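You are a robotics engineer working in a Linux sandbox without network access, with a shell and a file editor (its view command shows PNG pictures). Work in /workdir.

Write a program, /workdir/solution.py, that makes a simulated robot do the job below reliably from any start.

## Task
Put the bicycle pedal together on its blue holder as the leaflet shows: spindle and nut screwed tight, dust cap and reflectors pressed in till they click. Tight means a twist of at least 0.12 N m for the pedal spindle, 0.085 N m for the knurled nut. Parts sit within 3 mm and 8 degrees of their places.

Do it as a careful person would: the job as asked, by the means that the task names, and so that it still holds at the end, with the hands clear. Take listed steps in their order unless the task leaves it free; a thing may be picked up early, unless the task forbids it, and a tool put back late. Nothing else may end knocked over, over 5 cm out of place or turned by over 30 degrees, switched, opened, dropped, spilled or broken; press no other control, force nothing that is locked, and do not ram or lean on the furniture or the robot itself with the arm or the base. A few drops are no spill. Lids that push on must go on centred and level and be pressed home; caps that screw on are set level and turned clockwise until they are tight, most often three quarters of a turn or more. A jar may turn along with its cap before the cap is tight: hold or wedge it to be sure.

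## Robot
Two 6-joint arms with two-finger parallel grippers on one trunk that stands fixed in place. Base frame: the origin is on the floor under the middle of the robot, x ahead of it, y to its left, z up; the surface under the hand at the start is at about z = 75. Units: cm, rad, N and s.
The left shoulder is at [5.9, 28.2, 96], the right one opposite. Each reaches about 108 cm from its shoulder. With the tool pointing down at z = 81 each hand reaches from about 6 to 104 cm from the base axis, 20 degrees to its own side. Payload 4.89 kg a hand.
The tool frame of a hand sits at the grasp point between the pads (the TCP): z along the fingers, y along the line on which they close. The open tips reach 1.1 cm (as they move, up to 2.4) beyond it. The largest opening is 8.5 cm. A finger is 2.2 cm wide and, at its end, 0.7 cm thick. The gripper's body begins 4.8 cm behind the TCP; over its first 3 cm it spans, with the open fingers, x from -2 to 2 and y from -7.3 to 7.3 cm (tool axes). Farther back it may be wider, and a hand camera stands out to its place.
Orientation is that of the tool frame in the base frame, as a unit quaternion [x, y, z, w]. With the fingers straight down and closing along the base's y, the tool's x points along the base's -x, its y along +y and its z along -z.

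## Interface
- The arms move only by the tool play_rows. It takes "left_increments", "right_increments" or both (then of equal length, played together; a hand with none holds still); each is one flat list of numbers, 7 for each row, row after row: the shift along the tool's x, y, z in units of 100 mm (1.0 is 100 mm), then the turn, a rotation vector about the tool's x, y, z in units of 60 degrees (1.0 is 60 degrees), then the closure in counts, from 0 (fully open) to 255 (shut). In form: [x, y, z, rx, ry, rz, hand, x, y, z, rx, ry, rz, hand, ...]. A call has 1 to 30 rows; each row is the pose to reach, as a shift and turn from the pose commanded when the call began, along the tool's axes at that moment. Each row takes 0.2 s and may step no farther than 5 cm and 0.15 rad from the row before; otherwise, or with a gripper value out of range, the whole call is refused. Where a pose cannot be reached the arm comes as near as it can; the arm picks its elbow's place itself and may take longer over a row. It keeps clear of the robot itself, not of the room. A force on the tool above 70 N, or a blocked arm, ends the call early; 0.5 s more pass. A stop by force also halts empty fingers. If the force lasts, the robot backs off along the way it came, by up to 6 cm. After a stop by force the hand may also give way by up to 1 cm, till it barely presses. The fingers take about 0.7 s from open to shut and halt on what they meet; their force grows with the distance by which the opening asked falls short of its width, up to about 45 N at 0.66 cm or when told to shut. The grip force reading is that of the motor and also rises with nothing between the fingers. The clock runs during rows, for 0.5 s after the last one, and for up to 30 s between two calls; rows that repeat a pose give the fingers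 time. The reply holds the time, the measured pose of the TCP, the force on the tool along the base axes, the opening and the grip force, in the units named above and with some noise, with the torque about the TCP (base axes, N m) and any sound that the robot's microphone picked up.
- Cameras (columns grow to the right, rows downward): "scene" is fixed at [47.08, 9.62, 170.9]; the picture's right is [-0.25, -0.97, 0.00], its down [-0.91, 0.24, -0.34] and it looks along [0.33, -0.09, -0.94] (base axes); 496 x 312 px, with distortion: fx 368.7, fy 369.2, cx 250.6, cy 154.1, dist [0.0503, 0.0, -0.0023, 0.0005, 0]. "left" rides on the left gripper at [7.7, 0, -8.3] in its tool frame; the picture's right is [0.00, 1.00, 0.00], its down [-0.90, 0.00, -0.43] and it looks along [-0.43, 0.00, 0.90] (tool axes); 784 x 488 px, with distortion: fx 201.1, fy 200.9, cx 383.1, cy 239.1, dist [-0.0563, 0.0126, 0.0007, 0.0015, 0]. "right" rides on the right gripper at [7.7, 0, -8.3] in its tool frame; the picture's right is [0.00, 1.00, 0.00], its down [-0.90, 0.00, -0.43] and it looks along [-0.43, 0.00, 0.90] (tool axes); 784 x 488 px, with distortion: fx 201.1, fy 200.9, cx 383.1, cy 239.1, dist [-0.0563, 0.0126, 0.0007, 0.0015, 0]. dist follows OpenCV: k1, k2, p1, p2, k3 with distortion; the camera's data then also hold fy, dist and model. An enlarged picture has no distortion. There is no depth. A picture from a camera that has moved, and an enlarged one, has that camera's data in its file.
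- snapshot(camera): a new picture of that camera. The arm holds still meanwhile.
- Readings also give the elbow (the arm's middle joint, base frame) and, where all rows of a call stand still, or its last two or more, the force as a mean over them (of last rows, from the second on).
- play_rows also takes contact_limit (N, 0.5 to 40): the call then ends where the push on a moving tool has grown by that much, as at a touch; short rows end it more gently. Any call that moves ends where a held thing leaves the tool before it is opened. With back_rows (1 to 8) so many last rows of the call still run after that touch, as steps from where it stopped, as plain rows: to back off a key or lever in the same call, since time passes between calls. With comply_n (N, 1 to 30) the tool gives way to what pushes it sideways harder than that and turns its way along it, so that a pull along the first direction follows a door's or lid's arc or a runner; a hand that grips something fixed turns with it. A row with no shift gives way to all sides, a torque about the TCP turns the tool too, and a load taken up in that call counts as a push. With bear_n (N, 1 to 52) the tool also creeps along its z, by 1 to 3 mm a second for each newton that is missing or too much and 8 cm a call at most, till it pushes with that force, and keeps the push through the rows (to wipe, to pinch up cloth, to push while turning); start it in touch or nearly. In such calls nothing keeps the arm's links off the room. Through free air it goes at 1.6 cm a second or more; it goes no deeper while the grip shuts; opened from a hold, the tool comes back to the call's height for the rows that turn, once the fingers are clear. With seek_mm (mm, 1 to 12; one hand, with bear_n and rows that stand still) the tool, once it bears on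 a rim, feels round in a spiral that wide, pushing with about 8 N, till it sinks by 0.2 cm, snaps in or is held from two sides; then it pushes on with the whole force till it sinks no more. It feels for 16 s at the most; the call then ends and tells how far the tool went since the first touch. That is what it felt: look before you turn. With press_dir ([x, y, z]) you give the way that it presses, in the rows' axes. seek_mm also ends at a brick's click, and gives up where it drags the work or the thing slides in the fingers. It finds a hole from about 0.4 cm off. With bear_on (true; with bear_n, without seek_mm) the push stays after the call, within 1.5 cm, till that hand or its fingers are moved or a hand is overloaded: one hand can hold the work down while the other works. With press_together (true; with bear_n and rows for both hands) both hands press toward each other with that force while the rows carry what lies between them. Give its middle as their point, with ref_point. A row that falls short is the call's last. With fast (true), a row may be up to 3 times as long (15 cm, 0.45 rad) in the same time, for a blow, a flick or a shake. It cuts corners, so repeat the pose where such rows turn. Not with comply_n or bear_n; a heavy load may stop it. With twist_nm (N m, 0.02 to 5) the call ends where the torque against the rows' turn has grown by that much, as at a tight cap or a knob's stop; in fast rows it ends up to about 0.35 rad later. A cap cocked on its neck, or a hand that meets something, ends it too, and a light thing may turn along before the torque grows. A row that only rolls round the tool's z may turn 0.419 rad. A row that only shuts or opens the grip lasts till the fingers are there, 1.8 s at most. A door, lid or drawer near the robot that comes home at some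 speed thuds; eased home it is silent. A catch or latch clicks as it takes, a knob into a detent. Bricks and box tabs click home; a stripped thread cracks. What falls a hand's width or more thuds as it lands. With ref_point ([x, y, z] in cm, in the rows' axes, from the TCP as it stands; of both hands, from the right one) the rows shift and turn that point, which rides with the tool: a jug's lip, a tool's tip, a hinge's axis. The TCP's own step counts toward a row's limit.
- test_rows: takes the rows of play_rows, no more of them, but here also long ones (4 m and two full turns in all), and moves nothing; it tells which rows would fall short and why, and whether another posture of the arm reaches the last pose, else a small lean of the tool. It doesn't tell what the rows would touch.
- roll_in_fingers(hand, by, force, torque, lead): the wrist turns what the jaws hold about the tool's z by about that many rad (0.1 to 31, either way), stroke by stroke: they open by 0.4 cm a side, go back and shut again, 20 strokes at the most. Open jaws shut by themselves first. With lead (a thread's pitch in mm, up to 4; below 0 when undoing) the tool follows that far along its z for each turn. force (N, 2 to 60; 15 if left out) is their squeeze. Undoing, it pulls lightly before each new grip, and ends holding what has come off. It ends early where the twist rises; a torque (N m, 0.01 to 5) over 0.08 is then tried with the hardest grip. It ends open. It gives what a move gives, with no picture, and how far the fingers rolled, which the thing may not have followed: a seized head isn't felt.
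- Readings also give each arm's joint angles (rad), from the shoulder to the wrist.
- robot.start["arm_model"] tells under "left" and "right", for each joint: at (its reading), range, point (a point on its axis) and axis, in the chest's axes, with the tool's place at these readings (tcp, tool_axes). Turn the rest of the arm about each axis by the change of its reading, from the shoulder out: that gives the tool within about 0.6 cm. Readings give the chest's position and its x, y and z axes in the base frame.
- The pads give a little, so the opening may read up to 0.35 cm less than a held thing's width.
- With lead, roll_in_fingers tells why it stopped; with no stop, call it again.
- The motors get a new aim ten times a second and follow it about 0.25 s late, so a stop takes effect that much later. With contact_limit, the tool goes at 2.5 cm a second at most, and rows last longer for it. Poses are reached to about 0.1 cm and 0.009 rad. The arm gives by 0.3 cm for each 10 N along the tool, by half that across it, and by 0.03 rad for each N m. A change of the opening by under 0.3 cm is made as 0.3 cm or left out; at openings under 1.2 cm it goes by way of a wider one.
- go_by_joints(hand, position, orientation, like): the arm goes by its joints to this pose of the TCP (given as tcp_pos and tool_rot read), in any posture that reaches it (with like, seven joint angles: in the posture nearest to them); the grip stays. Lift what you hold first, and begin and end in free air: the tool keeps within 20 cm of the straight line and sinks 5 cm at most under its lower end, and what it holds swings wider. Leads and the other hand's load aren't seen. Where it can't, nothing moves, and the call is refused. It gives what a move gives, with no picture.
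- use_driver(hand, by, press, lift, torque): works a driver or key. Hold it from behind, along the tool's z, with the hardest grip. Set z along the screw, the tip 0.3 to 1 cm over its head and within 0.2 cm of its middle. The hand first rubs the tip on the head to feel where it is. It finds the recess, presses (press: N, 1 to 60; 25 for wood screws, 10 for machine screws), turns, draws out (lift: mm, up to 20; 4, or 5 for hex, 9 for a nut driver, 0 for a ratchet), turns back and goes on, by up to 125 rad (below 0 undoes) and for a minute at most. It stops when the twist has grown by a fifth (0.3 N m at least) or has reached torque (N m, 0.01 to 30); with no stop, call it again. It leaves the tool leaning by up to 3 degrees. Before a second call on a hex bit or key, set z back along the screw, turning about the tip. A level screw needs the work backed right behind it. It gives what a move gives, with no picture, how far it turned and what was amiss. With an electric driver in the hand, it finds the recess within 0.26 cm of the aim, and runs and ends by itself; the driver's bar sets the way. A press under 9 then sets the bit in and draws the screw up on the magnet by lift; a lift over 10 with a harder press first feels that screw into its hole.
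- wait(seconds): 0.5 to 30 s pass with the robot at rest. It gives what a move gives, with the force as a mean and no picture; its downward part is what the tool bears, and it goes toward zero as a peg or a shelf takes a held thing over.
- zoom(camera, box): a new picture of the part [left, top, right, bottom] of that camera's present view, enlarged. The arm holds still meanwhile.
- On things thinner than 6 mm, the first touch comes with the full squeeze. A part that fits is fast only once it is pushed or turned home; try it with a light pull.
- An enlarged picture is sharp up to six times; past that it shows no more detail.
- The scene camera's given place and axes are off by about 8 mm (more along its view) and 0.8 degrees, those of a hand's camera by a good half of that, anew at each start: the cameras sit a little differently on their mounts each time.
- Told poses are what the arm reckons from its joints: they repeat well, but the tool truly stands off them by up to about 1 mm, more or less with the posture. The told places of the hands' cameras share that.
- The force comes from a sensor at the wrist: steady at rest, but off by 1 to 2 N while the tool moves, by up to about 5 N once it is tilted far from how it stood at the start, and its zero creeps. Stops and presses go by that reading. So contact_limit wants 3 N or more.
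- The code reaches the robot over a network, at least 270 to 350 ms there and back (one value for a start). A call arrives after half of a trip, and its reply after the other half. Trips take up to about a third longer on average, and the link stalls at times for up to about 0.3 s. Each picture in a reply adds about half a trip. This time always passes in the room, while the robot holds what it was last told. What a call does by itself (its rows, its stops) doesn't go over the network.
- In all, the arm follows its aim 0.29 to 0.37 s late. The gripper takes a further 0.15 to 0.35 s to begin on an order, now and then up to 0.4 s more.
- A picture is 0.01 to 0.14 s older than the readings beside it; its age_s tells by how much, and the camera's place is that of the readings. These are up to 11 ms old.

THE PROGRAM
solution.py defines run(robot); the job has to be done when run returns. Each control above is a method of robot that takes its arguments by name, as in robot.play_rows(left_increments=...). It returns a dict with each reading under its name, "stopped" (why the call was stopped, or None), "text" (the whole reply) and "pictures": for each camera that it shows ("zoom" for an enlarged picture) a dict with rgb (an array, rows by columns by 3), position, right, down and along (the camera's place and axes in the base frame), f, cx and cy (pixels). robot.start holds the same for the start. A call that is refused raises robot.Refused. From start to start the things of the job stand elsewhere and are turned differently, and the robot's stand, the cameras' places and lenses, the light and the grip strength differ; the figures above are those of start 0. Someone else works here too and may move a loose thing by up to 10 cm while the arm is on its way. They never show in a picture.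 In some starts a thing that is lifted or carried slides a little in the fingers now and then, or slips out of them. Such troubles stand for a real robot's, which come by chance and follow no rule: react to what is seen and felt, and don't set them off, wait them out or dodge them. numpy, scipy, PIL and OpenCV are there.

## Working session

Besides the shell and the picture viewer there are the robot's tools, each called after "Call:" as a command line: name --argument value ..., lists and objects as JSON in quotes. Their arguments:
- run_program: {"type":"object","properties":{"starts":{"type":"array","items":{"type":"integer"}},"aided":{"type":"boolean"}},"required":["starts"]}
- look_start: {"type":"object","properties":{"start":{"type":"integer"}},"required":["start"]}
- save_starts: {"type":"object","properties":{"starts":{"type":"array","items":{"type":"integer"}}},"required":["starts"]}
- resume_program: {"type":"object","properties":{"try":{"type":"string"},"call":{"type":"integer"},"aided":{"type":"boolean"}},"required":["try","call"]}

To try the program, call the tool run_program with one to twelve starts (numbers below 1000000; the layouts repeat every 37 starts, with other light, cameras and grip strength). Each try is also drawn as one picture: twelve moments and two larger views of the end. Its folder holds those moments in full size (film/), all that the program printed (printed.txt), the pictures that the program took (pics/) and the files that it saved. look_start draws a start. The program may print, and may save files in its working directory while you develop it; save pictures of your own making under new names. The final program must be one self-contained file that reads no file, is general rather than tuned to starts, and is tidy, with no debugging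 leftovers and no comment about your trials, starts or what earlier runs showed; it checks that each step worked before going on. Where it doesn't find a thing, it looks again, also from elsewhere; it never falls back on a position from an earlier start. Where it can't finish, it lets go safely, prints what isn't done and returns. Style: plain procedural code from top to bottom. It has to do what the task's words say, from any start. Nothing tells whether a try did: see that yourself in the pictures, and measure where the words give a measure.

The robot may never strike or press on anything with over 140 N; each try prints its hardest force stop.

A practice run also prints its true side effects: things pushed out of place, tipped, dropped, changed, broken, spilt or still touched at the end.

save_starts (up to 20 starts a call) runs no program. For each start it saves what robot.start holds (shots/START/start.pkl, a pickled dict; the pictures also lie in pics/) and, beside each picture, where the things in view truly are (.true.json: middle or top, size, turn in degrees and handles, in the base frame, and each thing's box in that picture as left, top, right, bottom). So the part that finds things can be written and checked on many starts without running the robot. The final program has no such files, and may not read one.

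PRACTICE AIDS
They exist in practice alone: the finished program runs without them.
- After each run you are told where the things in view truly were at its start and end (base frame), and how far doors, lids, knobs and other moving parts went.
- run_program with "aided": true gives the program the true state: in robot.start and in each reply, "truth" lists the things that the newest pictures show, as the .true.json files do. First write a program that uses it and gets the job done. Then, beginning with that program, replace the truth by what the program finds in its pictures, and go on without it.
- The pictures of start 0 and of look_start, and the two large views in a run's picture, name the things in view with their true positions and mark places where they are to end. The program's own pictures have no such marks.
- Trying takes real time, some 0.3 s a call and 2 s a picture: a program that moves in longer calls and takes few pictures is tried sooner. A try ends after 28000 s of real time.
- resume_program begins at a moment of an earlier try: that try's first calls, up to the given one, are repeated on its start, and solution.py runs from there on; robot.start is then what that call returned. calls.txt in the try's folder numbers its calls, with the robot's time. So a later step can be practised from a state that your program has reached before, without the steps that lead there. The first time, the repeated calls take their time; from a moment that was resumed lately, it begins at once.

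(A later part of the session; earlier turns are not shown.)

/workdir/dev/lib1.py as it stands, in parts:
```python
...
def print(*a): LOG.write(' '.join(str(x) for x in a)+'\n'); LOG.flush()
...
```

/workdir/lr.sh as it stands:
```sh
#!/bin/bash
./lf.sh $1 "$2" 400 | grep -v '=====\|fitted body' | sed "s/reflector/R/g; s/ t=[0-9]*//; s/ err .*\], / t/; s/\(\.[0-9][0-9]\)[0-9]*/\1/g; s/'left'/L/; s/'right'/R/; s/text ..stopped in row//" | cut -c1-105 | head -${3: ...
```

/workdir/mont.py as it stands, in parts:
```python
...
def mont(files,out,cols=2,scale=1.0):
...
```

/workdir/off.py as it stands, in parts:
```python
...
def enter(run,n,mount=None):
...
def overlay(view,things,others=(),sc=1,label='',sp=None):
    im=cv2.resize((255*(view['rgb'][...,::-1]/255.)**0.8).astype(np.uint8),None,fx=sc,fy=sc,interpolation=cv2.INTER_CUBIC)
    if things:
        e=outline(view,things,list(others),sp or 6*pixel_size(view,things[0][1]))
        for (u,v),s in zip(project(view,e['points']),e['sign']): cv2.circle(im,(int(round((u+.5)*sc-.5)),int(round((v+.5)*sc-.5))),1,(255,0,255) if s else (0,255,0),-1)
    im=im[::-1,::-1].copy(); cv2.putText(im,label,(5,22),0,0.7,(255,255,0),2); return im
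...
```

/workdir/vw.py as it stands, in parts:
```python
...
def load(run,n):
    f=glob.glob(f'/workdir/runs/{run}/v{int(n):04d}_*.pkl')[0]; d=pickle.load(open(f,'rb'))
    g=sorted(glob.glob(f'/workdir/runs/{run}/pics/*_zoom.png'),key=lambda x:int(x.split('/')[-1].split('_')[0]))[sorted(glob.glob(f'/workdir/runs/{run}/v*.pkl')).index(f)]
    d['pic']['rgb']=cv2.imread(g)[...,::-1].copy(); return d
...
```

```bash
cd /workdir; uptime; free -m | head -2; ls -d runs/040*; for r in runs/040*; do echo "$r $(grep -h CONF $r/log.txt 2>/dev/null | cut -c1-160) | $(tail -1 $r/log.txt 2>/dev/null| cut -c1-60) | $(ls -l --time-style=full-iso $r/v0003* $r/log.txt 2>/dev/null | awk '{print substr($7,1,5)}' | tr '\n' ' ')"; done
```

```text
 06:08:00 up 1 day,  4:24,  0 users,  load average: 0.00, 0.00, 0.05
               total        used        free      shared  buff/cache   available
Mem:            3984         303        3753          13         103        3681
runs/040_start111
runs/040_start112
runs/040_start113
runs/040_start114
runs/040_start115
runs/040_start116
runs/040_start117
runs/040_start118
runs/040_start119
runs/040_start120
runs/040_start121
runs/040_start122
runs/040_start111 #0 t=0 CONF /workdir/runs/040_start111 {'flip': ['nut']} | #871 t=1730    truth small bearing:[84.0, 4.0, 87.5] z87.1 y | 05:10 03:50 
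runs/040_start112 #0 t=0 CONF /workdir/runs/040_start112 {'flip': ['large bearing', 'nut']} | #1102 t=2444    truth small bearing:[89.0, 9.0, 87.5] z87.1  | 05:22 03:49 
runs/040_start113 #0 t=0 CONF /workdir/runs/040_start113 {'drop': {'sleeve': 1, 'cap': 1}, 'drag': ['sleeve', 'cap']} | #493 t=1757    truth large bearing:[84.1, 4.0, 81.8] z81.4 y | 05:07 03:50 
runs/040_start114 #0 t=0 CONF /workdir/runs/040_start114 {'drop': {'reflector 1': 1, 'large bearing': 1}, 'drag': ['reflector 1', 'large bearing']} | #526 t=1110    truth reflector:[84.0, -0.5, 84.8] z82.3 y89  | 04:35 03:50 
runs/040_start115 #0 t=0 CONF /workdir/runs/040_start115 {'drop': {'sleeve': 2, 'seal': 1}} | #886 t=2226    truth reflector:[84.1, -0.4, 84.8] z82.3 y-89 | 05:05 03:49 
runs/040_start116 #0 t=0 CONF /workdir/runs/040_start116 {'drop': {'sleeve': 2, 'seal': 1}} | #529 t=1156    truth reflector:[84.3, 13.5, 84.8] z82.3 y-91 | 04:36 03:49 
runs/040_start117 #0 t=0 CONF /workdir/runs/040_start117 {'drop': {'large bearing': 1, 'small bearing': 1, 'nut': 1}} | #384 t=1020 fitted body 0.07 [-0.1  -0.04  5.01] 90.1 body:[ | 04:18 03:50 
runs/040_start118 #0 t=0 CONF /workdir/runs/040_start118 {'drop': {'large bearing': 1, 'small bearing': 1, 'nut': 1}} | #1094 t=3492    truth body:[84.1, 8.9, 84.5] z81.5 y93 t0 |  | 05:22 03:50 
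runs/040_start119 #0 t=0 CONF /workdir/runs/040_start119 {'drop': {'reflector 1': 1, 'reflector 2': 1}} | #398 t=814 fitted reflector 1 0.03 [ 0.12 -4.4   7.26] 90.7  | 04:19 03:50 
runs/040_start120 #0 t=0 CONF /workdir/runs/040_start120 {'drop': {'reflector 1': 1, 'reflector 2': 1}} | #387 t=751 DRAG reflector 1 ('right', ([90.7 ,  0.03, 76.79] | 04:17 03:50 
runs/040_start121 #0 t=0 CONF /workdir/runs/040_start121 {'drop': {'reflector 1': 1, 'reflector 2': 1}} | #392 t=767 fitted reflector 1 0.04 [ 0.02 -4.51  7.1 ] 90.2  | 04:18 03:49 
runs/040_start122 #0 t=0 CONF /workdir/runs/040_start122 {'drop': {'cap': 1, 'body': 1, 'spindle': 1}} | #548 t=1189    truth reflector:[83.9, -5.5, 84.8] z82.3 y-93 | 04:38 03:50 
```

```bash
cd /workdir; dmesg 2>/dev/null | grep -i 'oom\|killed' | tail -8 | cut -c1-200; for s in 117 119 120 121; do tail -2 runs/040_start$s/moves.txt | cut -c1-160; cat runs/040_start$s/printed.txt 2>/dev/null | tail -3; done
```

```text
#389 t=1034.3 l n=10  p=[ 72.2    1.73 100.99] az=70.1 tilt=19.9 F=[0.3, 0.0, 0.7] M=[-0.06, 0.04, -0.01] w=0.0 g=22.1 
#391 t=1040.0 l n=21  p=[ 72.18   8.27 101.07] az=-70.0 tilt=19.7 F=[-0.9, -0.4, 0.1] M=[0.07, -0.16, 0.05] w=0.0 g=21.9 
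#403 t=823.0 r n=10  p=[ 82.78  -5.92 100.96] az=69.8 tilt=19.8 F=[-0.2, -0.2, -0.2] M=[0.02, -0.03, 0.03] w=0.0 g=27.6 
#405 t=828.8 r n=20  p=[ 79.23  -1.45 101.06] az=-69.9 tilt=19.7 F=[0.8, 1.2, 0.3] M=[-0.15, 0.08, -0.06] w=0.0 g=27.3 
#397 t=809.2 r n=11  p=[ 88.47  -2.94 100.96] az=70.2 tilt=19.9 F=[0.9, 0.2, -0.3] M=[-0.01, 0.11, 0.03] w=0.0 g=28.8 
#399 t=814.9 r n=21  p=[ 79.69  -1.38 100.92] az=-70.2 tilt=20.0 F=[-0.4, -0.2, 0.6] M=[0.1, -0.01, 0.05] w=0.0 g=28.6 
#397 t=776.1 r n=11  p=[ 83.56  -6.89 101.12] az=70.2 tilt=19.8 F=[0.1, 0.9, -0.1] M=[-0.15, -0.03, 0.02] w=0.0 g=32.7 
#399 t=781.9 r n=21  p=[ 80.05  -2.35 101.08] az=-69.7 tilt=19.9 F=[0.0, 0.1, -0.1] M=[0.0, -0.01, -0.02] w=0.0 g=33.2 
```

```bash
cd /workdir; for r in 040_start111 040_start112; do echo == $r; awk '/===== (large|nut)/{p=1} /===== (sleeve|dust)/{p=0} p' runs/$r/log.txt | grep -v 'tower \|fitted body\|sight \|   down\|twist -\?[0-9]* 0.0[0-7]\|twist -\?[0-9]* -0\|stroke nut.*None\|press l' | sed 's/ t=[0-9]*//; s/\(\.[0-9][0-9]\)[0-9]*/\1/g; s/the torque.*//' | cut -c1-130 | tail -32; done
```

```text
== 040_start111
#163 held large bearing 0.91 [-0.05  0.11  0.02] true slide (([-0.02,  0.09,  0.03]), 0, (-0.0)) 
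#166 set large bearing False foot 5.77 enough 6.3 [0.8, 0.7, 1.8]
#168 twisted in large bearing 5.24
#172 fitted large bearing 0.83 [-0.09  0.07  5.51] 90.0 large bearing:[83.9, 4.0, 81.9] z81.4 y-112 t4
#180 pressed large bearing ('left', (0.0), 25) -0.01 False
#184    truth seal:[83.9, 4.0, 81.2] z81.0 y-98 t0 | large bearing:[83.9, 4.0, 81.8] z81.4 y-112 t0 | holder:[83.9, 4.0, 78.0] z76
#252 ===== nut
#252 plan nut ('right', np.True_, 0.6, (0.0), 6, ([0., 0., 2.]), (2.90)) [ 77.95 -17.13  76.89]
#261 PUT DOWN nut (([72.82, 15.84, 79.25]), (90.0), (5.84))
#264    text ['heard: thud', 'stopped in row 4 (right hand): the held thing left the tool; the commanded pose is now the measured 
#265 LOST nut
#275 examine nut 0.56 [-11.17  11.93   0.84] tilt 177  err (([-0.11, -0.03, -0.03]), 0)
#275 plan nut ('left', np.True_, 0.6, (0.0), 45, ([0.55, 0.  , 2.18]), (2.90)) [72.69 15.97 76.17]
#281 PUT DOWN nut (([72.82, 14.02, 79.09]), (-90.0), (-44.82))
#288 FLIPPED nut:[72.9, 16.1, 77.0] z75.8 y180 t90
#297 examine nut 0.36 [-11.03  11.59   0.85] tilt 91  err (([-0.09, -0.02,  0.01]), 90)
#297 plan nut ('left', np.True_, 0.45, (90.57), -45, ([-0.55,  0.  ,  1.98]), (2.90)) [72.81 16.52 76.99]
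#308 held nut 0.06 [-0.28 -0.05  0.27] true slide (([-0.05,  0.12,  0.04]), 179, (0.0)) 
#311 set nut False foot 12.67 enough 12.8 [1.5, -1.0, -0.8]
#313 twisted in nut 12.36
#317 fitted nut 0.1 [-0.07 -0.03 11.94] 90.1 nut:[84.0, 4.0, 88.4] z87.9 y19 t180
#322 fitted nut 0.48 [-0.13  0.05 12.  ] 90.3 nut:[84.0, 4.0, 88.4] z87.9 y19 t180
#322 strokes nut ('left', 0, (90.0), (-150.0))
#391 twist 55 0.0 1.65
#457 strokes nut ('left', 0, (90.0), (-150.0))
#591 twist 35 0.0 1.68
#593 twist 25 0.0 1.68
#594 twist 20 0.0 1.68
#595 strokes nut ('left', 0, (90.0), (-150.0))
#733 strokes nut ('left', 0, (90.0), (-150.0))
#870 STOPPED the nut is not tight
#871    truth small bearing:[84.0, 4.0, 87.5] z87.1 y-126 t0 | nut:[83.9, 4.0, 88.4] z87.9 y-104 t180 | holder:[84.0, 4.0, 78.0] z
== 040_start112
#345 examine nut 0.30 [-10.94  11.7    0.93] tilt 90  err (([0.02, 0.06, 0.17]), 90)
#351 examine nut 0.33 [-17.57   5.92   0.53] tilt 83  err (([-6.18, -6.15, -0.17]), 90)
#351 plan nut ('left', np.True_, 0.45, (-0.05), 45, ([0.3 , 0.  , 1.58]), (2.90)) [71.49 15.05 76.73]
#363 examine nut 0.30 [-10.9   11.72   1.01] tilt 91  err (([0.07, 0.08, 0.25]), 90)
#402 examine nut 0.08 [ -6.23 -21.21   0.92] tilt 149 leans err (([  4.92, -33.41,  -0.2 ]), 90)
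#413 examine nut 0.28 [-10.95  12.57   0.92] tilt 90  err (([0.01, 0.06, 0.17]), 90)
#429 examine nut 0.32 [-10.92  11.7    0.96] tilt 91  err (([0.04, 0.06, 0.19]), 90)
#429 plan nut ('left', np.True_, 0.45, (89.73), -50, ([-0.55,  0.  ,  1.83]), (2.90)) [78.14 21.69 77.07]
#442 examine nut 0.32 [-10.95  11.69   0.98] tilt 91  err (([0.02, 0.05, 0.21]), 90)
#450 examine nut 0.30 [-10.9   12.54   0.94] tilt 87  err (([0.06, 0.03, 0.21]), 90)
#460 examine nut 0.25 [-17.83   6.67   2.39] tilt 83  err (([-6.43, -5.4 ,  1.69]), 90)
#466 examine nut 0.25 [-16.88  -6.56   2.14] tilt 97  err (([ -6.35, -18.63,   1.33]), 90)
#485 examine nut 0.23 [-4.45 -4.49  2.61] tilt 68 leans err (([  6.92, -16.57,   2.01]), 90)
#505 examine nut 0.09 [ -6.22 -21.23   0.96] tilt 148 leans err (([  4.94, -33.42,  -0.16]), 90)
#522 examine nut 0.34 [-10.95  11.71   0.94] tilt 90  err (([0.02, 0.08, 0.18]), 90)
#522 plan nut ('left', np.True_, 0.45, (90.30), -50, ([-0.55,  0.  ,  1.83]), (2.90)) [78.12 20.84 77.07]
#533 held nut 0.28 [-0.22  0.05  0.19] true slide (([ 0.01, -0.05, -0.19]), 180, (0.0)) 
#536 set nut False foot 12.42 enough 12.8 [-1.6, 0.7, 1.8]
#538 twisted in nut 12.44
#541 fitted nut 0.14 [-0.1   0.01 11.77] 89.9 nut:[89.0, 9.0, 88.4] z87.9 y111 t180
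#546 fitted nut 0.57 [-0.15  0.03 11.93] 90.2 nut:[89.0, 9.0, 88.4] z87.9 y111 t180
#546 strokes nut ('left', 0, (90.0), (-150.0))
#634 twist 70 0.0 1.67
#684 strokes nut ('left', 0, (90.0), (-150.0))
#772 twist 80 0.0 1.73
#775 twist 65 0.0 1.73
#778 twist 50 0.0 1.73
#779 twist 45 0.0 1.73
#822 strokes nut ('left', 0, (90.0), (-150.0))
#961 strokes nut ('left', 0, (90.0), (-150.0))
#1101 STOPPED the nut is not tight
#1102    truth small bearing:[89.0, 9.0, 87.5] z87.1 y-114 t0 | nut:[89.0, 9.1, 88.4] z87.9 y-18 t180 | holder:[89.0, 9.0, 78.0] z
```

```bash
cd /workdir; grep 'hunt body' runs/040_start113/log.txt | cut -c1-170; awk '/===== sleeve/{p=1} p' runs/040_start113/log.txt | grep -v 'tower \|   down' | sed 's/\(\.[0-9][0-9]\)[0-9]*/\1/g; s/the torque.*//' | cut -c1-170 | head -60
```

```text
#40 t=74 hunt body 25 0.58 [ 15.85 -16.04  -0.01] up 1.0 err (([-0.05,  0.19,  0.15]), 0, 1) | other 0.22 [ 12.28 -15.11  -0.01] 
#176 t=357 ===== sleeve
#176 t=357 plan sleeve ('left', np.True_, 4.0, (-30.0), 25, ([0. , 0. , 1.2]), (2.60)) [96.07  0.76 76.3 ]
#180 t=363 sight sleeve l 0.79 err (([0.01, 0.09, 0.09]), 0, (0.0)) 
#183 t=366 sight sleeve l 0.63 err (([0.03, 0.06, 0.09]), 0, (0.0)) 
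#187 t=374    text ['heard: thud']
#187 t=374 DROP sleeve [10.76 -2.9  19.06]
#188 t=375 LOST sleeve
#196 t=388 examine sleeve 0.67 [ 8.51 -2.56  0.03] tilt 0  err (([-0.03, -0.02,  0.12]), 0)
#196 t=388 plan sleeve None [92.57  1.48 76.28]
#196 t=388 DRAG sleeve ('left', ([92.57,  1.48, 80.55]), ([3. , 5.2, 0. ]), (-40.0), 20)
#209 t=427 examine sleeve 0.69 [11.34  2.33  0.63] tilt 88  err (([-0.07,  0.03,  0.11]), 90)
#209 t=427 plan sleeve ('right', np.True_, 3.6, (-120.84), -45, ([-0.7 ,  0.  ,  1.98]), (2.60)) [95.4   6.36 76.99]
#213 t=452 sight sleeve r 0.87 err (([ 0.02, -0.03,  0.08]), 90, (-0.0)) 
#216 t=456 sight sleeve r 0.80 err (([-0.02, -0.04,  0.08]), 90, (0.0)) 
#222 t=469 held sleeve 0.51 [-0.31  0.06  0.3 ] true slide (([-0.02,  0.  ,  0.04]), 180, (0.0)) 
#225 t=476 set sleeve False foot 5.94 enough 6.35 [-3.0, -0.9, 1.4]
#229 t=481 fitted sleeve 0.77 [0.2  0.02 5.93] 89.8 sleeve:[84.1, 4.0, 84.7] z82.2 y-54 t180
#230 t=481    truth large bearing:[84.1, 4.0, 81.8] z81.4 y-115 t0 | sleeve:[84.1, 4.0, 84.7] z82.2 y-54 t180 | holder:[84.1, 4.0, 78.0] z76.2 y-90 t0
#230 t=481 ===== body
#230 t=481 plan body ('right', np.True_, 5.1, (-40.0), 50, ([0. , 0. , 1.4]), (4.00)) [ 99.85 -12.01  76.3 ]
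#233 t=486 sight body r 0.38 err (([-0.12,  0.09,  0.15]), 0, (0.9)) 
#236 t=490 sight body r 0.25 err (([-0.22,  0.03,  0.05]), 2, (1.3)) 
#238 t=495    text ['stopped in row 4 (right hand): the held thing left the tool; the commanded pose is now the measured one']
#241 t=500 LOST body
#242 t=500 fitted body 0.16 [-0.13 -0.02  6.76] 90.5 body:[102.9, -11.9, 78.1] z74.8 y93 t54
#245 t=505 fitted body 0.03 [-0.1  -0.02  6.2 ] 96.7 body:[102.9, -11.9, 78.1] z74.8 y93 t54
#245 t=505 fitted body 0.05 [-0.08 -0.05  6.2 ] -101.1 body:[102.9, -11.9, 78.1] z74.8 y93 t54
#246 t=505 fitted body 0.06 [0.03 0.02 5.04] 90.1 body:[102.9, -11.9, 78.1] z74.8 y93 t54
#276 t=562 examine body 0.04 [ -5.2  -41.13  -0.88] tilt 55 leans err (([-23.98, -27.69,  -0.94]), 54)
#284 t=610 examine body 0.07 [-12.36 -36.02   1.03] tilt 91  err (([-31.11, -23.13,  -0.82]), 54)
#295 t=663 examine body 0.07 [-0.16 41.74  5.6 ] tilt 169 leans err (([-18.38,  57.67,   0.8 ]), 54)
#307 t=714 examine body 0.11 [-11.54  -0.72   6.54] tilt 167 leans err (([-30.43,  15.91,   1.77]), 54)
#318 t=766 examine body 0.04 [-17.29 -34.93  -1.89] tilt 12 leans err (([-36.72, -18.91,  -0.71]), 54)
#327 t=814 examine body 0.12 [-12.31  42.26   0.48] tilt 68 leans err (([-31.11,  55.38,  -0.18]), 54)
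#337 t=838 examine body 0.07 [-18.89  -3.66   6.27] tilt 169 leans err (([-37.24,  11.9 ,   1.47]), 54)
#350 t=898 examine body 0.08 [-12.87 -41.39   6.  ] tilt 166 leans err (([-31.13, -25.93,   1.24]), 54)
#361 t=955 examine body 0.08 [-2.74 43.39  5.27] tilt 163 leans err (([-22.25,  58.76,   0.56]), 54)
#367 t=998 examine body 0.08 [10.7  42.36  1.71] tilt 70 leans err (([-7.89, 55.45,  0.97]), 54)
#373 t=1042 examine body 0.10 [11.08 42.28  0.45] tilt 68 leans err (([-7.66, 55.4 , -0.21]), 54)
#388 t=1106 examine body 0.10 [-12.28 -36.83   2.69] tilt 114 leans err (([-31.06, -23.68,  -0.34]), 54)
#394 t=1150 examine body 0.03 [ 11.94 -42.     0.43] tilt 84 leans err (([ -6.94, -23.03,  -1.07]), 54)
#405 t=1205 examine body 0.13 [-2.08 42.25  0.38] tilt 1  err (([-20.84,  58.24,   1.63]), 54)
#411 t=1249 examine body 0.07 [11.79 41.74  0.19] tilt 86 leans err (([-7.04, 54.64, -1.4 ]), 54)
#417 t=1293 examine body 0.09 [15.16 37.25  2.56] tilt 29 leans err (([-5.12, 53.18,  3.42]), 54)
#425 t=1340 examine body 0.11 [-18.82  64.66   4.41] tilt 122 leans err (([-37.66,  83.18,   0.98]), 54)
#431 t=1383 examine body 0.12 [-5.45 66.43 -0.65] tilt 32 leans err (([-25.83,  82.14,   0.14]), 54)
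#437 t=1427 examine body 0.10 [-12.68  66.71   4.86] tilt 165 leans err (([-31.6 ,  81.85,   0.12]), 54)
#443 t=1472 examine body 0.15 [-1.83 42.02  0.49] tilt 15 leans err (([-19.96,  58.42,   1.63]), 54)
#451 t=1519 examine body 0.10 [-45.76  50.91  -1.2 ] tilt 3  err (([-64.69,  66.78,   0.05]), 54)
#457 t=1562 examine body 0.11 [-45.08  44.95  -0.9 ] tilt 14 leans err (([-64.59,  60.82,   0.26]), 54)
#472 t=1622 examine body 0.08 [-50.28 -38.62   1.21] tilt 91 leans err (([-66.09, -23.32,  -0.63]), 54)
#480 t=1669 examine body 0.11 [ -1.15 -66.15   5.24] tilt 176  err (([-19.74, -50.08,   0.4 ]), 54)
#486 t=1713 examine body 0.07 [-11.3  -63.46   2.66] tilt 118 leans err (([-30.09, -50.2 ,  -0.59]), 54)
#492 t=1757 examine body 0.07 [-20.18 -63.37  -1.3 ] tilt 5  err (([-39.17, -47.26,  -0.06]), 54)
#492 t=1757 STOPPED the body is nowhere to be seen where a hand could take it
#493 t=1757    truth large bearing:[84.1, 4.0, 81.8] z81.4 y-115 t0 | sleeve:[84.1, 4.0, 84.7] z82.2 y-54 t179
```

View /workdir/runs/040_start113/film.png

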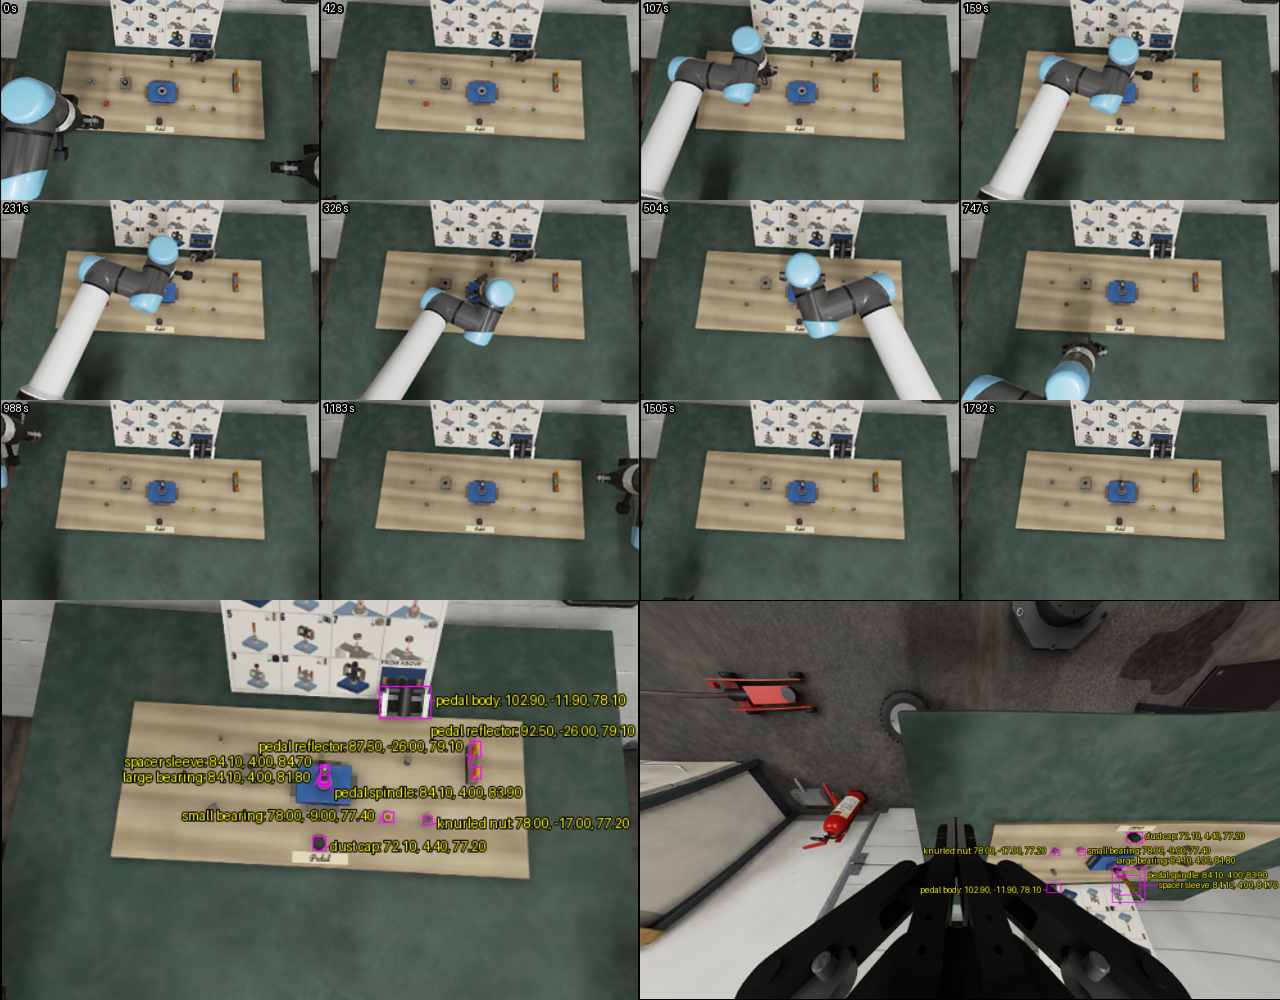

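```bash
cd /workdir; grep '^#2\(3[1-9]\|40\) ' runs/040_start113/moves.txt | cut -c1-200; echo; grep -H 'plan body' runs/0[23]*/log.txt runs/040*/log.txt | sed 's#runs/##; s#/log.txt##; s/ t=[0-9]*//; s/\(\.[0-9][0-9]\)[0-9]*/\1/g; s/np.True_/T/' | awk '{$2="";$3=""; print}' | cut -c1-130 | awk -F'_start' '{split($2,a,":"); print a[1]%37, $0}' | sort -n | awk '!s[$1 $5 $6 $7]++' | head -40; for i in $(seq 0 19); do python3 -c "
import json,glob
t=json.load(open(glob.glob('shots/$i/pics/*scene*.true.json')[0])); t=t if isinstance(t,list) else t.get('things',t)
print($i,[(x['centre'][:2],x['yaw']) for x in t if 'body' in x['name']],[x['centre'][:2] for x in t if 'holder' in x['name']],[x['centre'][:2] for x in t if 'sleeve' in x['name']])"; done
```

```text
#231 t=484.6 r n=7  p=[ 98.89 -11.36  92.88] az=-40.0 tilt=50.0 F=[0.1, 1.3, 0.1] M=[-0.07, 0.01, -0.03] w=4.0 g=0.0 
#232 t=486.1 r n=3  p=[ 99.09 -11.37  85.76] az=-40.0 tilt=50.2 F=[-0.4, 1.4, 0.5] M=[-0.04, 0.02, 0.0] w=3.96 g=0.1 
#233 t=486 sight body r 0.38 err (([-0.12,  0.09,  0.15]), 0, (0.9)) 
#234 t=488.5 r n=1  p=[ 99.26 -11.53  84.77] az=-40.5 tilt=49.8 F=[-0.3, 1.3, 0.9] M=[-0.05, 0.05, 0.0] w=3.96 g=0.1 
#235 t=490.5 r n=5 {'contact_limit': 6} p=[ 99.21 -11.53  82.46] az=-40.1 tilt=50.3 F=[1.0, 1.2, 4.0] M=[0.08, 0.06, -0.04] w=4.0 g=1.0 
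#236 t=490 sight body r 0.25 err (([-0.22,  0.03,  0.05]), 2, (1.3)) 
#237 t=493.3 r n=1  p=[ 99.15 -11.49  82.39] az=-40.1 tilt=50.1 F=[0.1, 1.1, 3.1] M=[0.0, 0.01, -0.02] w=2.67 g=40.9 
#238 t=495.0 r n=5  p=[ 99.23 -11.5   92.93] az=-40.1 tilt=50.0 F=[-0.3, 1.3, -0.1] M=[-0.09, -0.04, -0.02] w=0.0 g=31.8 ['stopped in row 4 (right hand): the held thing left the tool; the commanded po
#238 t=495    text ['stopped in row 4 (right hand): the held thing left the tool; the commanded pose is now the measured one']
#239 t=496.3 r n=2  p=[ 99.23 -11.5   96.47] az=-40.1 tilt=50.1 F=[0.5, 1.8, 0.3] M=[-0.1, 0.07, -0.12] w=0.0 g=32.4 
#240 t=498.5 r n=6  p=[82.92  4.04 96.45] az=-0.2 tilt=50.4 F=[1.3, 0.3, -1.9] M=[-0.03, -0.1, 0.07] w=0.0 g=32.4 

0 020_start0:#179   ('right', (66.0), 10, ([0. , 0. , 5.1]), ([0. , 0. , 1.4]), 4.0) [ 92.3 -15.6 76.2]
0 039_start0:#224   ('right', T, 5.1, (70.0), 10, ([0. , 0. , 1.4]), (4.00)) [ 92.1 -15.49 76.21]
1 021_start1:#222   ('right', (56.0), 25, ([0. , 0. , 5.1]), ([0. , 0. , 1.4]), 4.0) [ 92.6 -12.3 76.2]
1 034_start75:#306   ('right', T, 5.1, (60.0), 25, ([0. , 0. , 1.4]), (4.00)) [ 92.6 -12.23 76.12]
1 034_start75:#335   ('left', T, 3.05, (-17.83), 40, ([0.7 , 0. , 1.98]), (4.00)) [91.32 -9.44 77.68]
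2 023_start2:#204   None [ 99.79 -12.06 76.2 ]
2 024_start2:#193   ('right', (79.01), 50, ([0. , 0. , 5.1]), ([0. , 0. , 1.4]), 4.0) [ 99.77 -12.09 76.2 ]
2 035_start76:#253   ('right', T, 5.1, (80.0), 55, ([0.7 , 0. , 1.98]), (3.40)) [ 99.84 -12.17 76.27]
2 040_start113:#230   ('right', T, 5.1, (-40.0), 50, ([0. , 0. , 1.4]), (4.00)) [ 99.85 -12.01 76.3 ]
3 024_start3:#216   ('right', (37.15), 45, ([0. , 0. , 5.1]), ([0. , 0. , 1.4]), 4.0) [99.29 8.53 76.19]
3 035_start77:#329   ('right', T, 5.1, (40.0), 45, ([0. , 0. , 1.4]), (4.00)) [99.1 8.66 76.21]
4 023_start4:#198   ('left', (-39.46), 30, ([0. , 0. , 5.1]), ([0. , 0. , 1.4]), 4.0) [96.02 -0.71 76.25]
4 025_start41:#215   ('left', (-30.02), 25, ([0. , 0. , 5.1]), ([0. , 0. , 1.4]), 4.0) [96.06 -0.63 76.24]
4 035_start78:#267   ('left', T, 5.1, (-40.0), 30, ([0. , 0. , 1.4]), (4.00)) [96.17 -0.67 76.22]
5 023_start5:#194   ('left', (-18.44), 25, ([0. , 0. , 5.1]), ([0. , 0. , 1.4]), 4.0) [92.81 -2.93 76.26]
5 035_start79:#220   ('left', T, 5.1, (-18.96), 25, ([0. , 0. , 1.4]), (4.00)) [92.81 -3. 76.2 ]
5 040_start116:#304   ('left', T, 5.1, (-18.85), 25, ([0. , 0. , 1.4]), (4.00)) [92.91 -2.93 76.2 ]
6 020_start6:#195   ('left', (10.0), 20, ([0. , 0. , 5.1]), ([0. , 0. , 1.4]), 4.0) [94.4 6.5 76.2]
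6 036_start80:#206   ('left', T, 5.1, (11.4), 20, ([0. , 0. , 1.4]), (4.00)) [94.18 6.57 76.26]
6 040_start117:#318   ('left', T, 5.1, (10.0), 20, ([0. , 0. , 1.4]), (4.00)) [94.27 6.67 76.25]
6 040_start117:#342   ('left', False, 3.05, (-73.71), 35, ([0.7 , 0. , 1.98]), (4.00)) [95.04 4.5 77.64]
6 040_start117:#365   ('left', T, 3.05, (-87.64), -45, ([-0.7 , 0. , 1.98]), (4.00)) [72.98 8.72 77.64]
7 026_start7:#201   ('right', (35.66), 20, ([0. , 0. , 5.1]), ([0. , 0. , 1.4]), 4.0) [ 96.25 -10.93 76.32]
7 036_start81:#205   ('right', T, 5.1, (40.0), 20, ([0. , 0. , 1.4]), (4.00)) [ 95.98 -11.07 76.18]
7 040_start118:#272   ('right', T, 5.1, (50.0), 20, ([0. , 0. , 1.4]), (4.00)) [ 96.19 -10.79 76.2 ]
8 024_start8:#205   ('right', (64.00), 20, ([0. , 0. , 5.1]), ([0. , 0. , 1.4]), 4.0) [91.9 -0.37 76.2 ]
8 036_start82:#224   ('right', T, 5.1, (70.0), 25, ([0. , 0. , 1.4]), (4.00)) [91.98 -0.43 76.36]
9 023_start9:#205   ('right', (-52.68), 20, ([0. , 0. , 5.1]), ([0. , 0. , 1.4]), 4.0) [ 92.68 -13.88 76.44]
9 036_start83:#228   ('right', T, 5.1, (-50.0), 20, ([0. , 0. , 1.4]), (4.00)) [ 92.81 -14.21 76.29]
9 036_start83:#252   ('right', False, 3.05, (36.71), 15, ([0.42, 0. , 1.98]), (4.00)) [ 94.02 -13.33 77.66]
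9 036_start83:#274   ('left', T, 3.05, (90.29), -45, ([-0.7 , 0. , 1.98]), (4.00)) [73.19 12.83 77.68]
9 040_start120:#195   ('right', T, 5.1, (-50.0), 15, ([0. , 0. , 1.4]), (4.00)) [ 92.55 -14.01 76.3 ]
10 024_start10:#189   ('left', (-2.91), 15, ([0. , 0. , 5.1]), ([0. , 0. , 1.4]), 4.0) [94.89 11.19 76.27]
10 036_start84:#207   ('left', T, 5.1, (0.0), 15, ([0. , 0. , 1.4]), (4.00)) [94.9 11.28 76.28]
11 023_start11:#194   ('right', (29.22), 3, ([0. , 0. , 5.1]), ([0. , 0. , 1.4]), 4.0) [ 89.28 -22.71 76.32]
11 025_start48:#195   ('right', (27.92), 0, ([0. , 0. , 5.1]), ([0. , 0. , 1.4]), 4.0) [ 89.39 -22.74 76.24]
11 036_start85:#206   ('right', T, 5.1, (28.24), 0, ([0. , 0. , 1.4]), (4.00)) [ 89.29 -22.78 76.21]
11 040_start122:#235   ('right', T, 5.1, (30.58), 3, ([0. , 0. , 1.4]), (4.00)) [ 89.51 -22.83 76.26]
11 040_start122:#255   ('right', False, 3.05, (-23.50), 45, ([0.7 , 0. , 1.98]), (4.00)) [ 92.57 -14.82 78.52]
11 040_start122:#278   ('left', T, 3.05, (90.81), -45, ([-0.7 , 0. , 1.98]), (4.00)) [73.59 7.97 77.64]
0 [([92.3, -15.6], 86.0)] [[84.0, 4.0]] [[92.5, 2.4]]
1 [([92.6, -12.3], 86.0)] [] [[84.3, 27.7]]
2 [([99.9, -12.2], 108.0)] [[84.0, 4.0]] [[96.1, 0.6]]
3 [([99.2, 8.5], 67.0)] [[84.0, 4.0]] [[94.1, 1.2]]
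4 [([96.1, -0.7], -30.0)] [[84.0, 4.0]] [[92.8, 18.9]]
5 [([92.9, -3.0], -20.0)] [[84.0, 9.0]] [[94.5, 8.6]]
6 [([94.4, 6.5], 10.0)] [[84.0, -6.0]] [[87.9, -15.7]]
7 [([96.1, -10.9], 46.0)] [[84.0, 9.0]] [[92.2, 12.4]]
8 [([92.0, -0.4], -86.0)] [] [[89.1, 22.7]]
9 [([92.7, -14.0], 126.0)] [] [[83.7, 25.2]]
10 [([95.1, 11.2], -151.0)] [[84.0, 4.0]] [[99.3, 21.0]]
11 [([89.5, -22.8], 31.0)] [[84.0, -1.0]] [[97.7, -10.2]]
12 [([84.8, -4.8], 180.0)] [[84.0, 4.0]] [[99.1, 5.2]]
13 [([95.3, -15.4], -151.0)] [] [[90.6, 6.1]]
14 [([98.6, -3.8], -56.0)] [] [[99.2, 21.0]]
15 [([85.3, -3.7], -83.0)] [[84.0, 9.0]] [[88.8, 30.8]]
16 [([98.5, -10.9], 178.0)] [] [[96.1, 24.7]]
17 [([94.1, -6.0], -179.0)] [] [[96.1, 15.2]]
18 [([86.6, -18.0], -56.0)] [] [[92.6, 13.0]]
19 [([96.1, -8.9], -5.0)] [[89.0, 4.0]] [[88.8, 23.5]]
```

```bash
cd /workdir; cat > t22.py <<'EOF'
from off import *
ims=[]
for run,ns in (('040_start113',(233,236)),):
    for n in ns:
        d=enter(run,n); ims.append(overlay(d['view'],[],label=str(n)))
mont(ims,'dev/r1.png',2)
EOF
python3 t22.py
```

```text
(no output)
```

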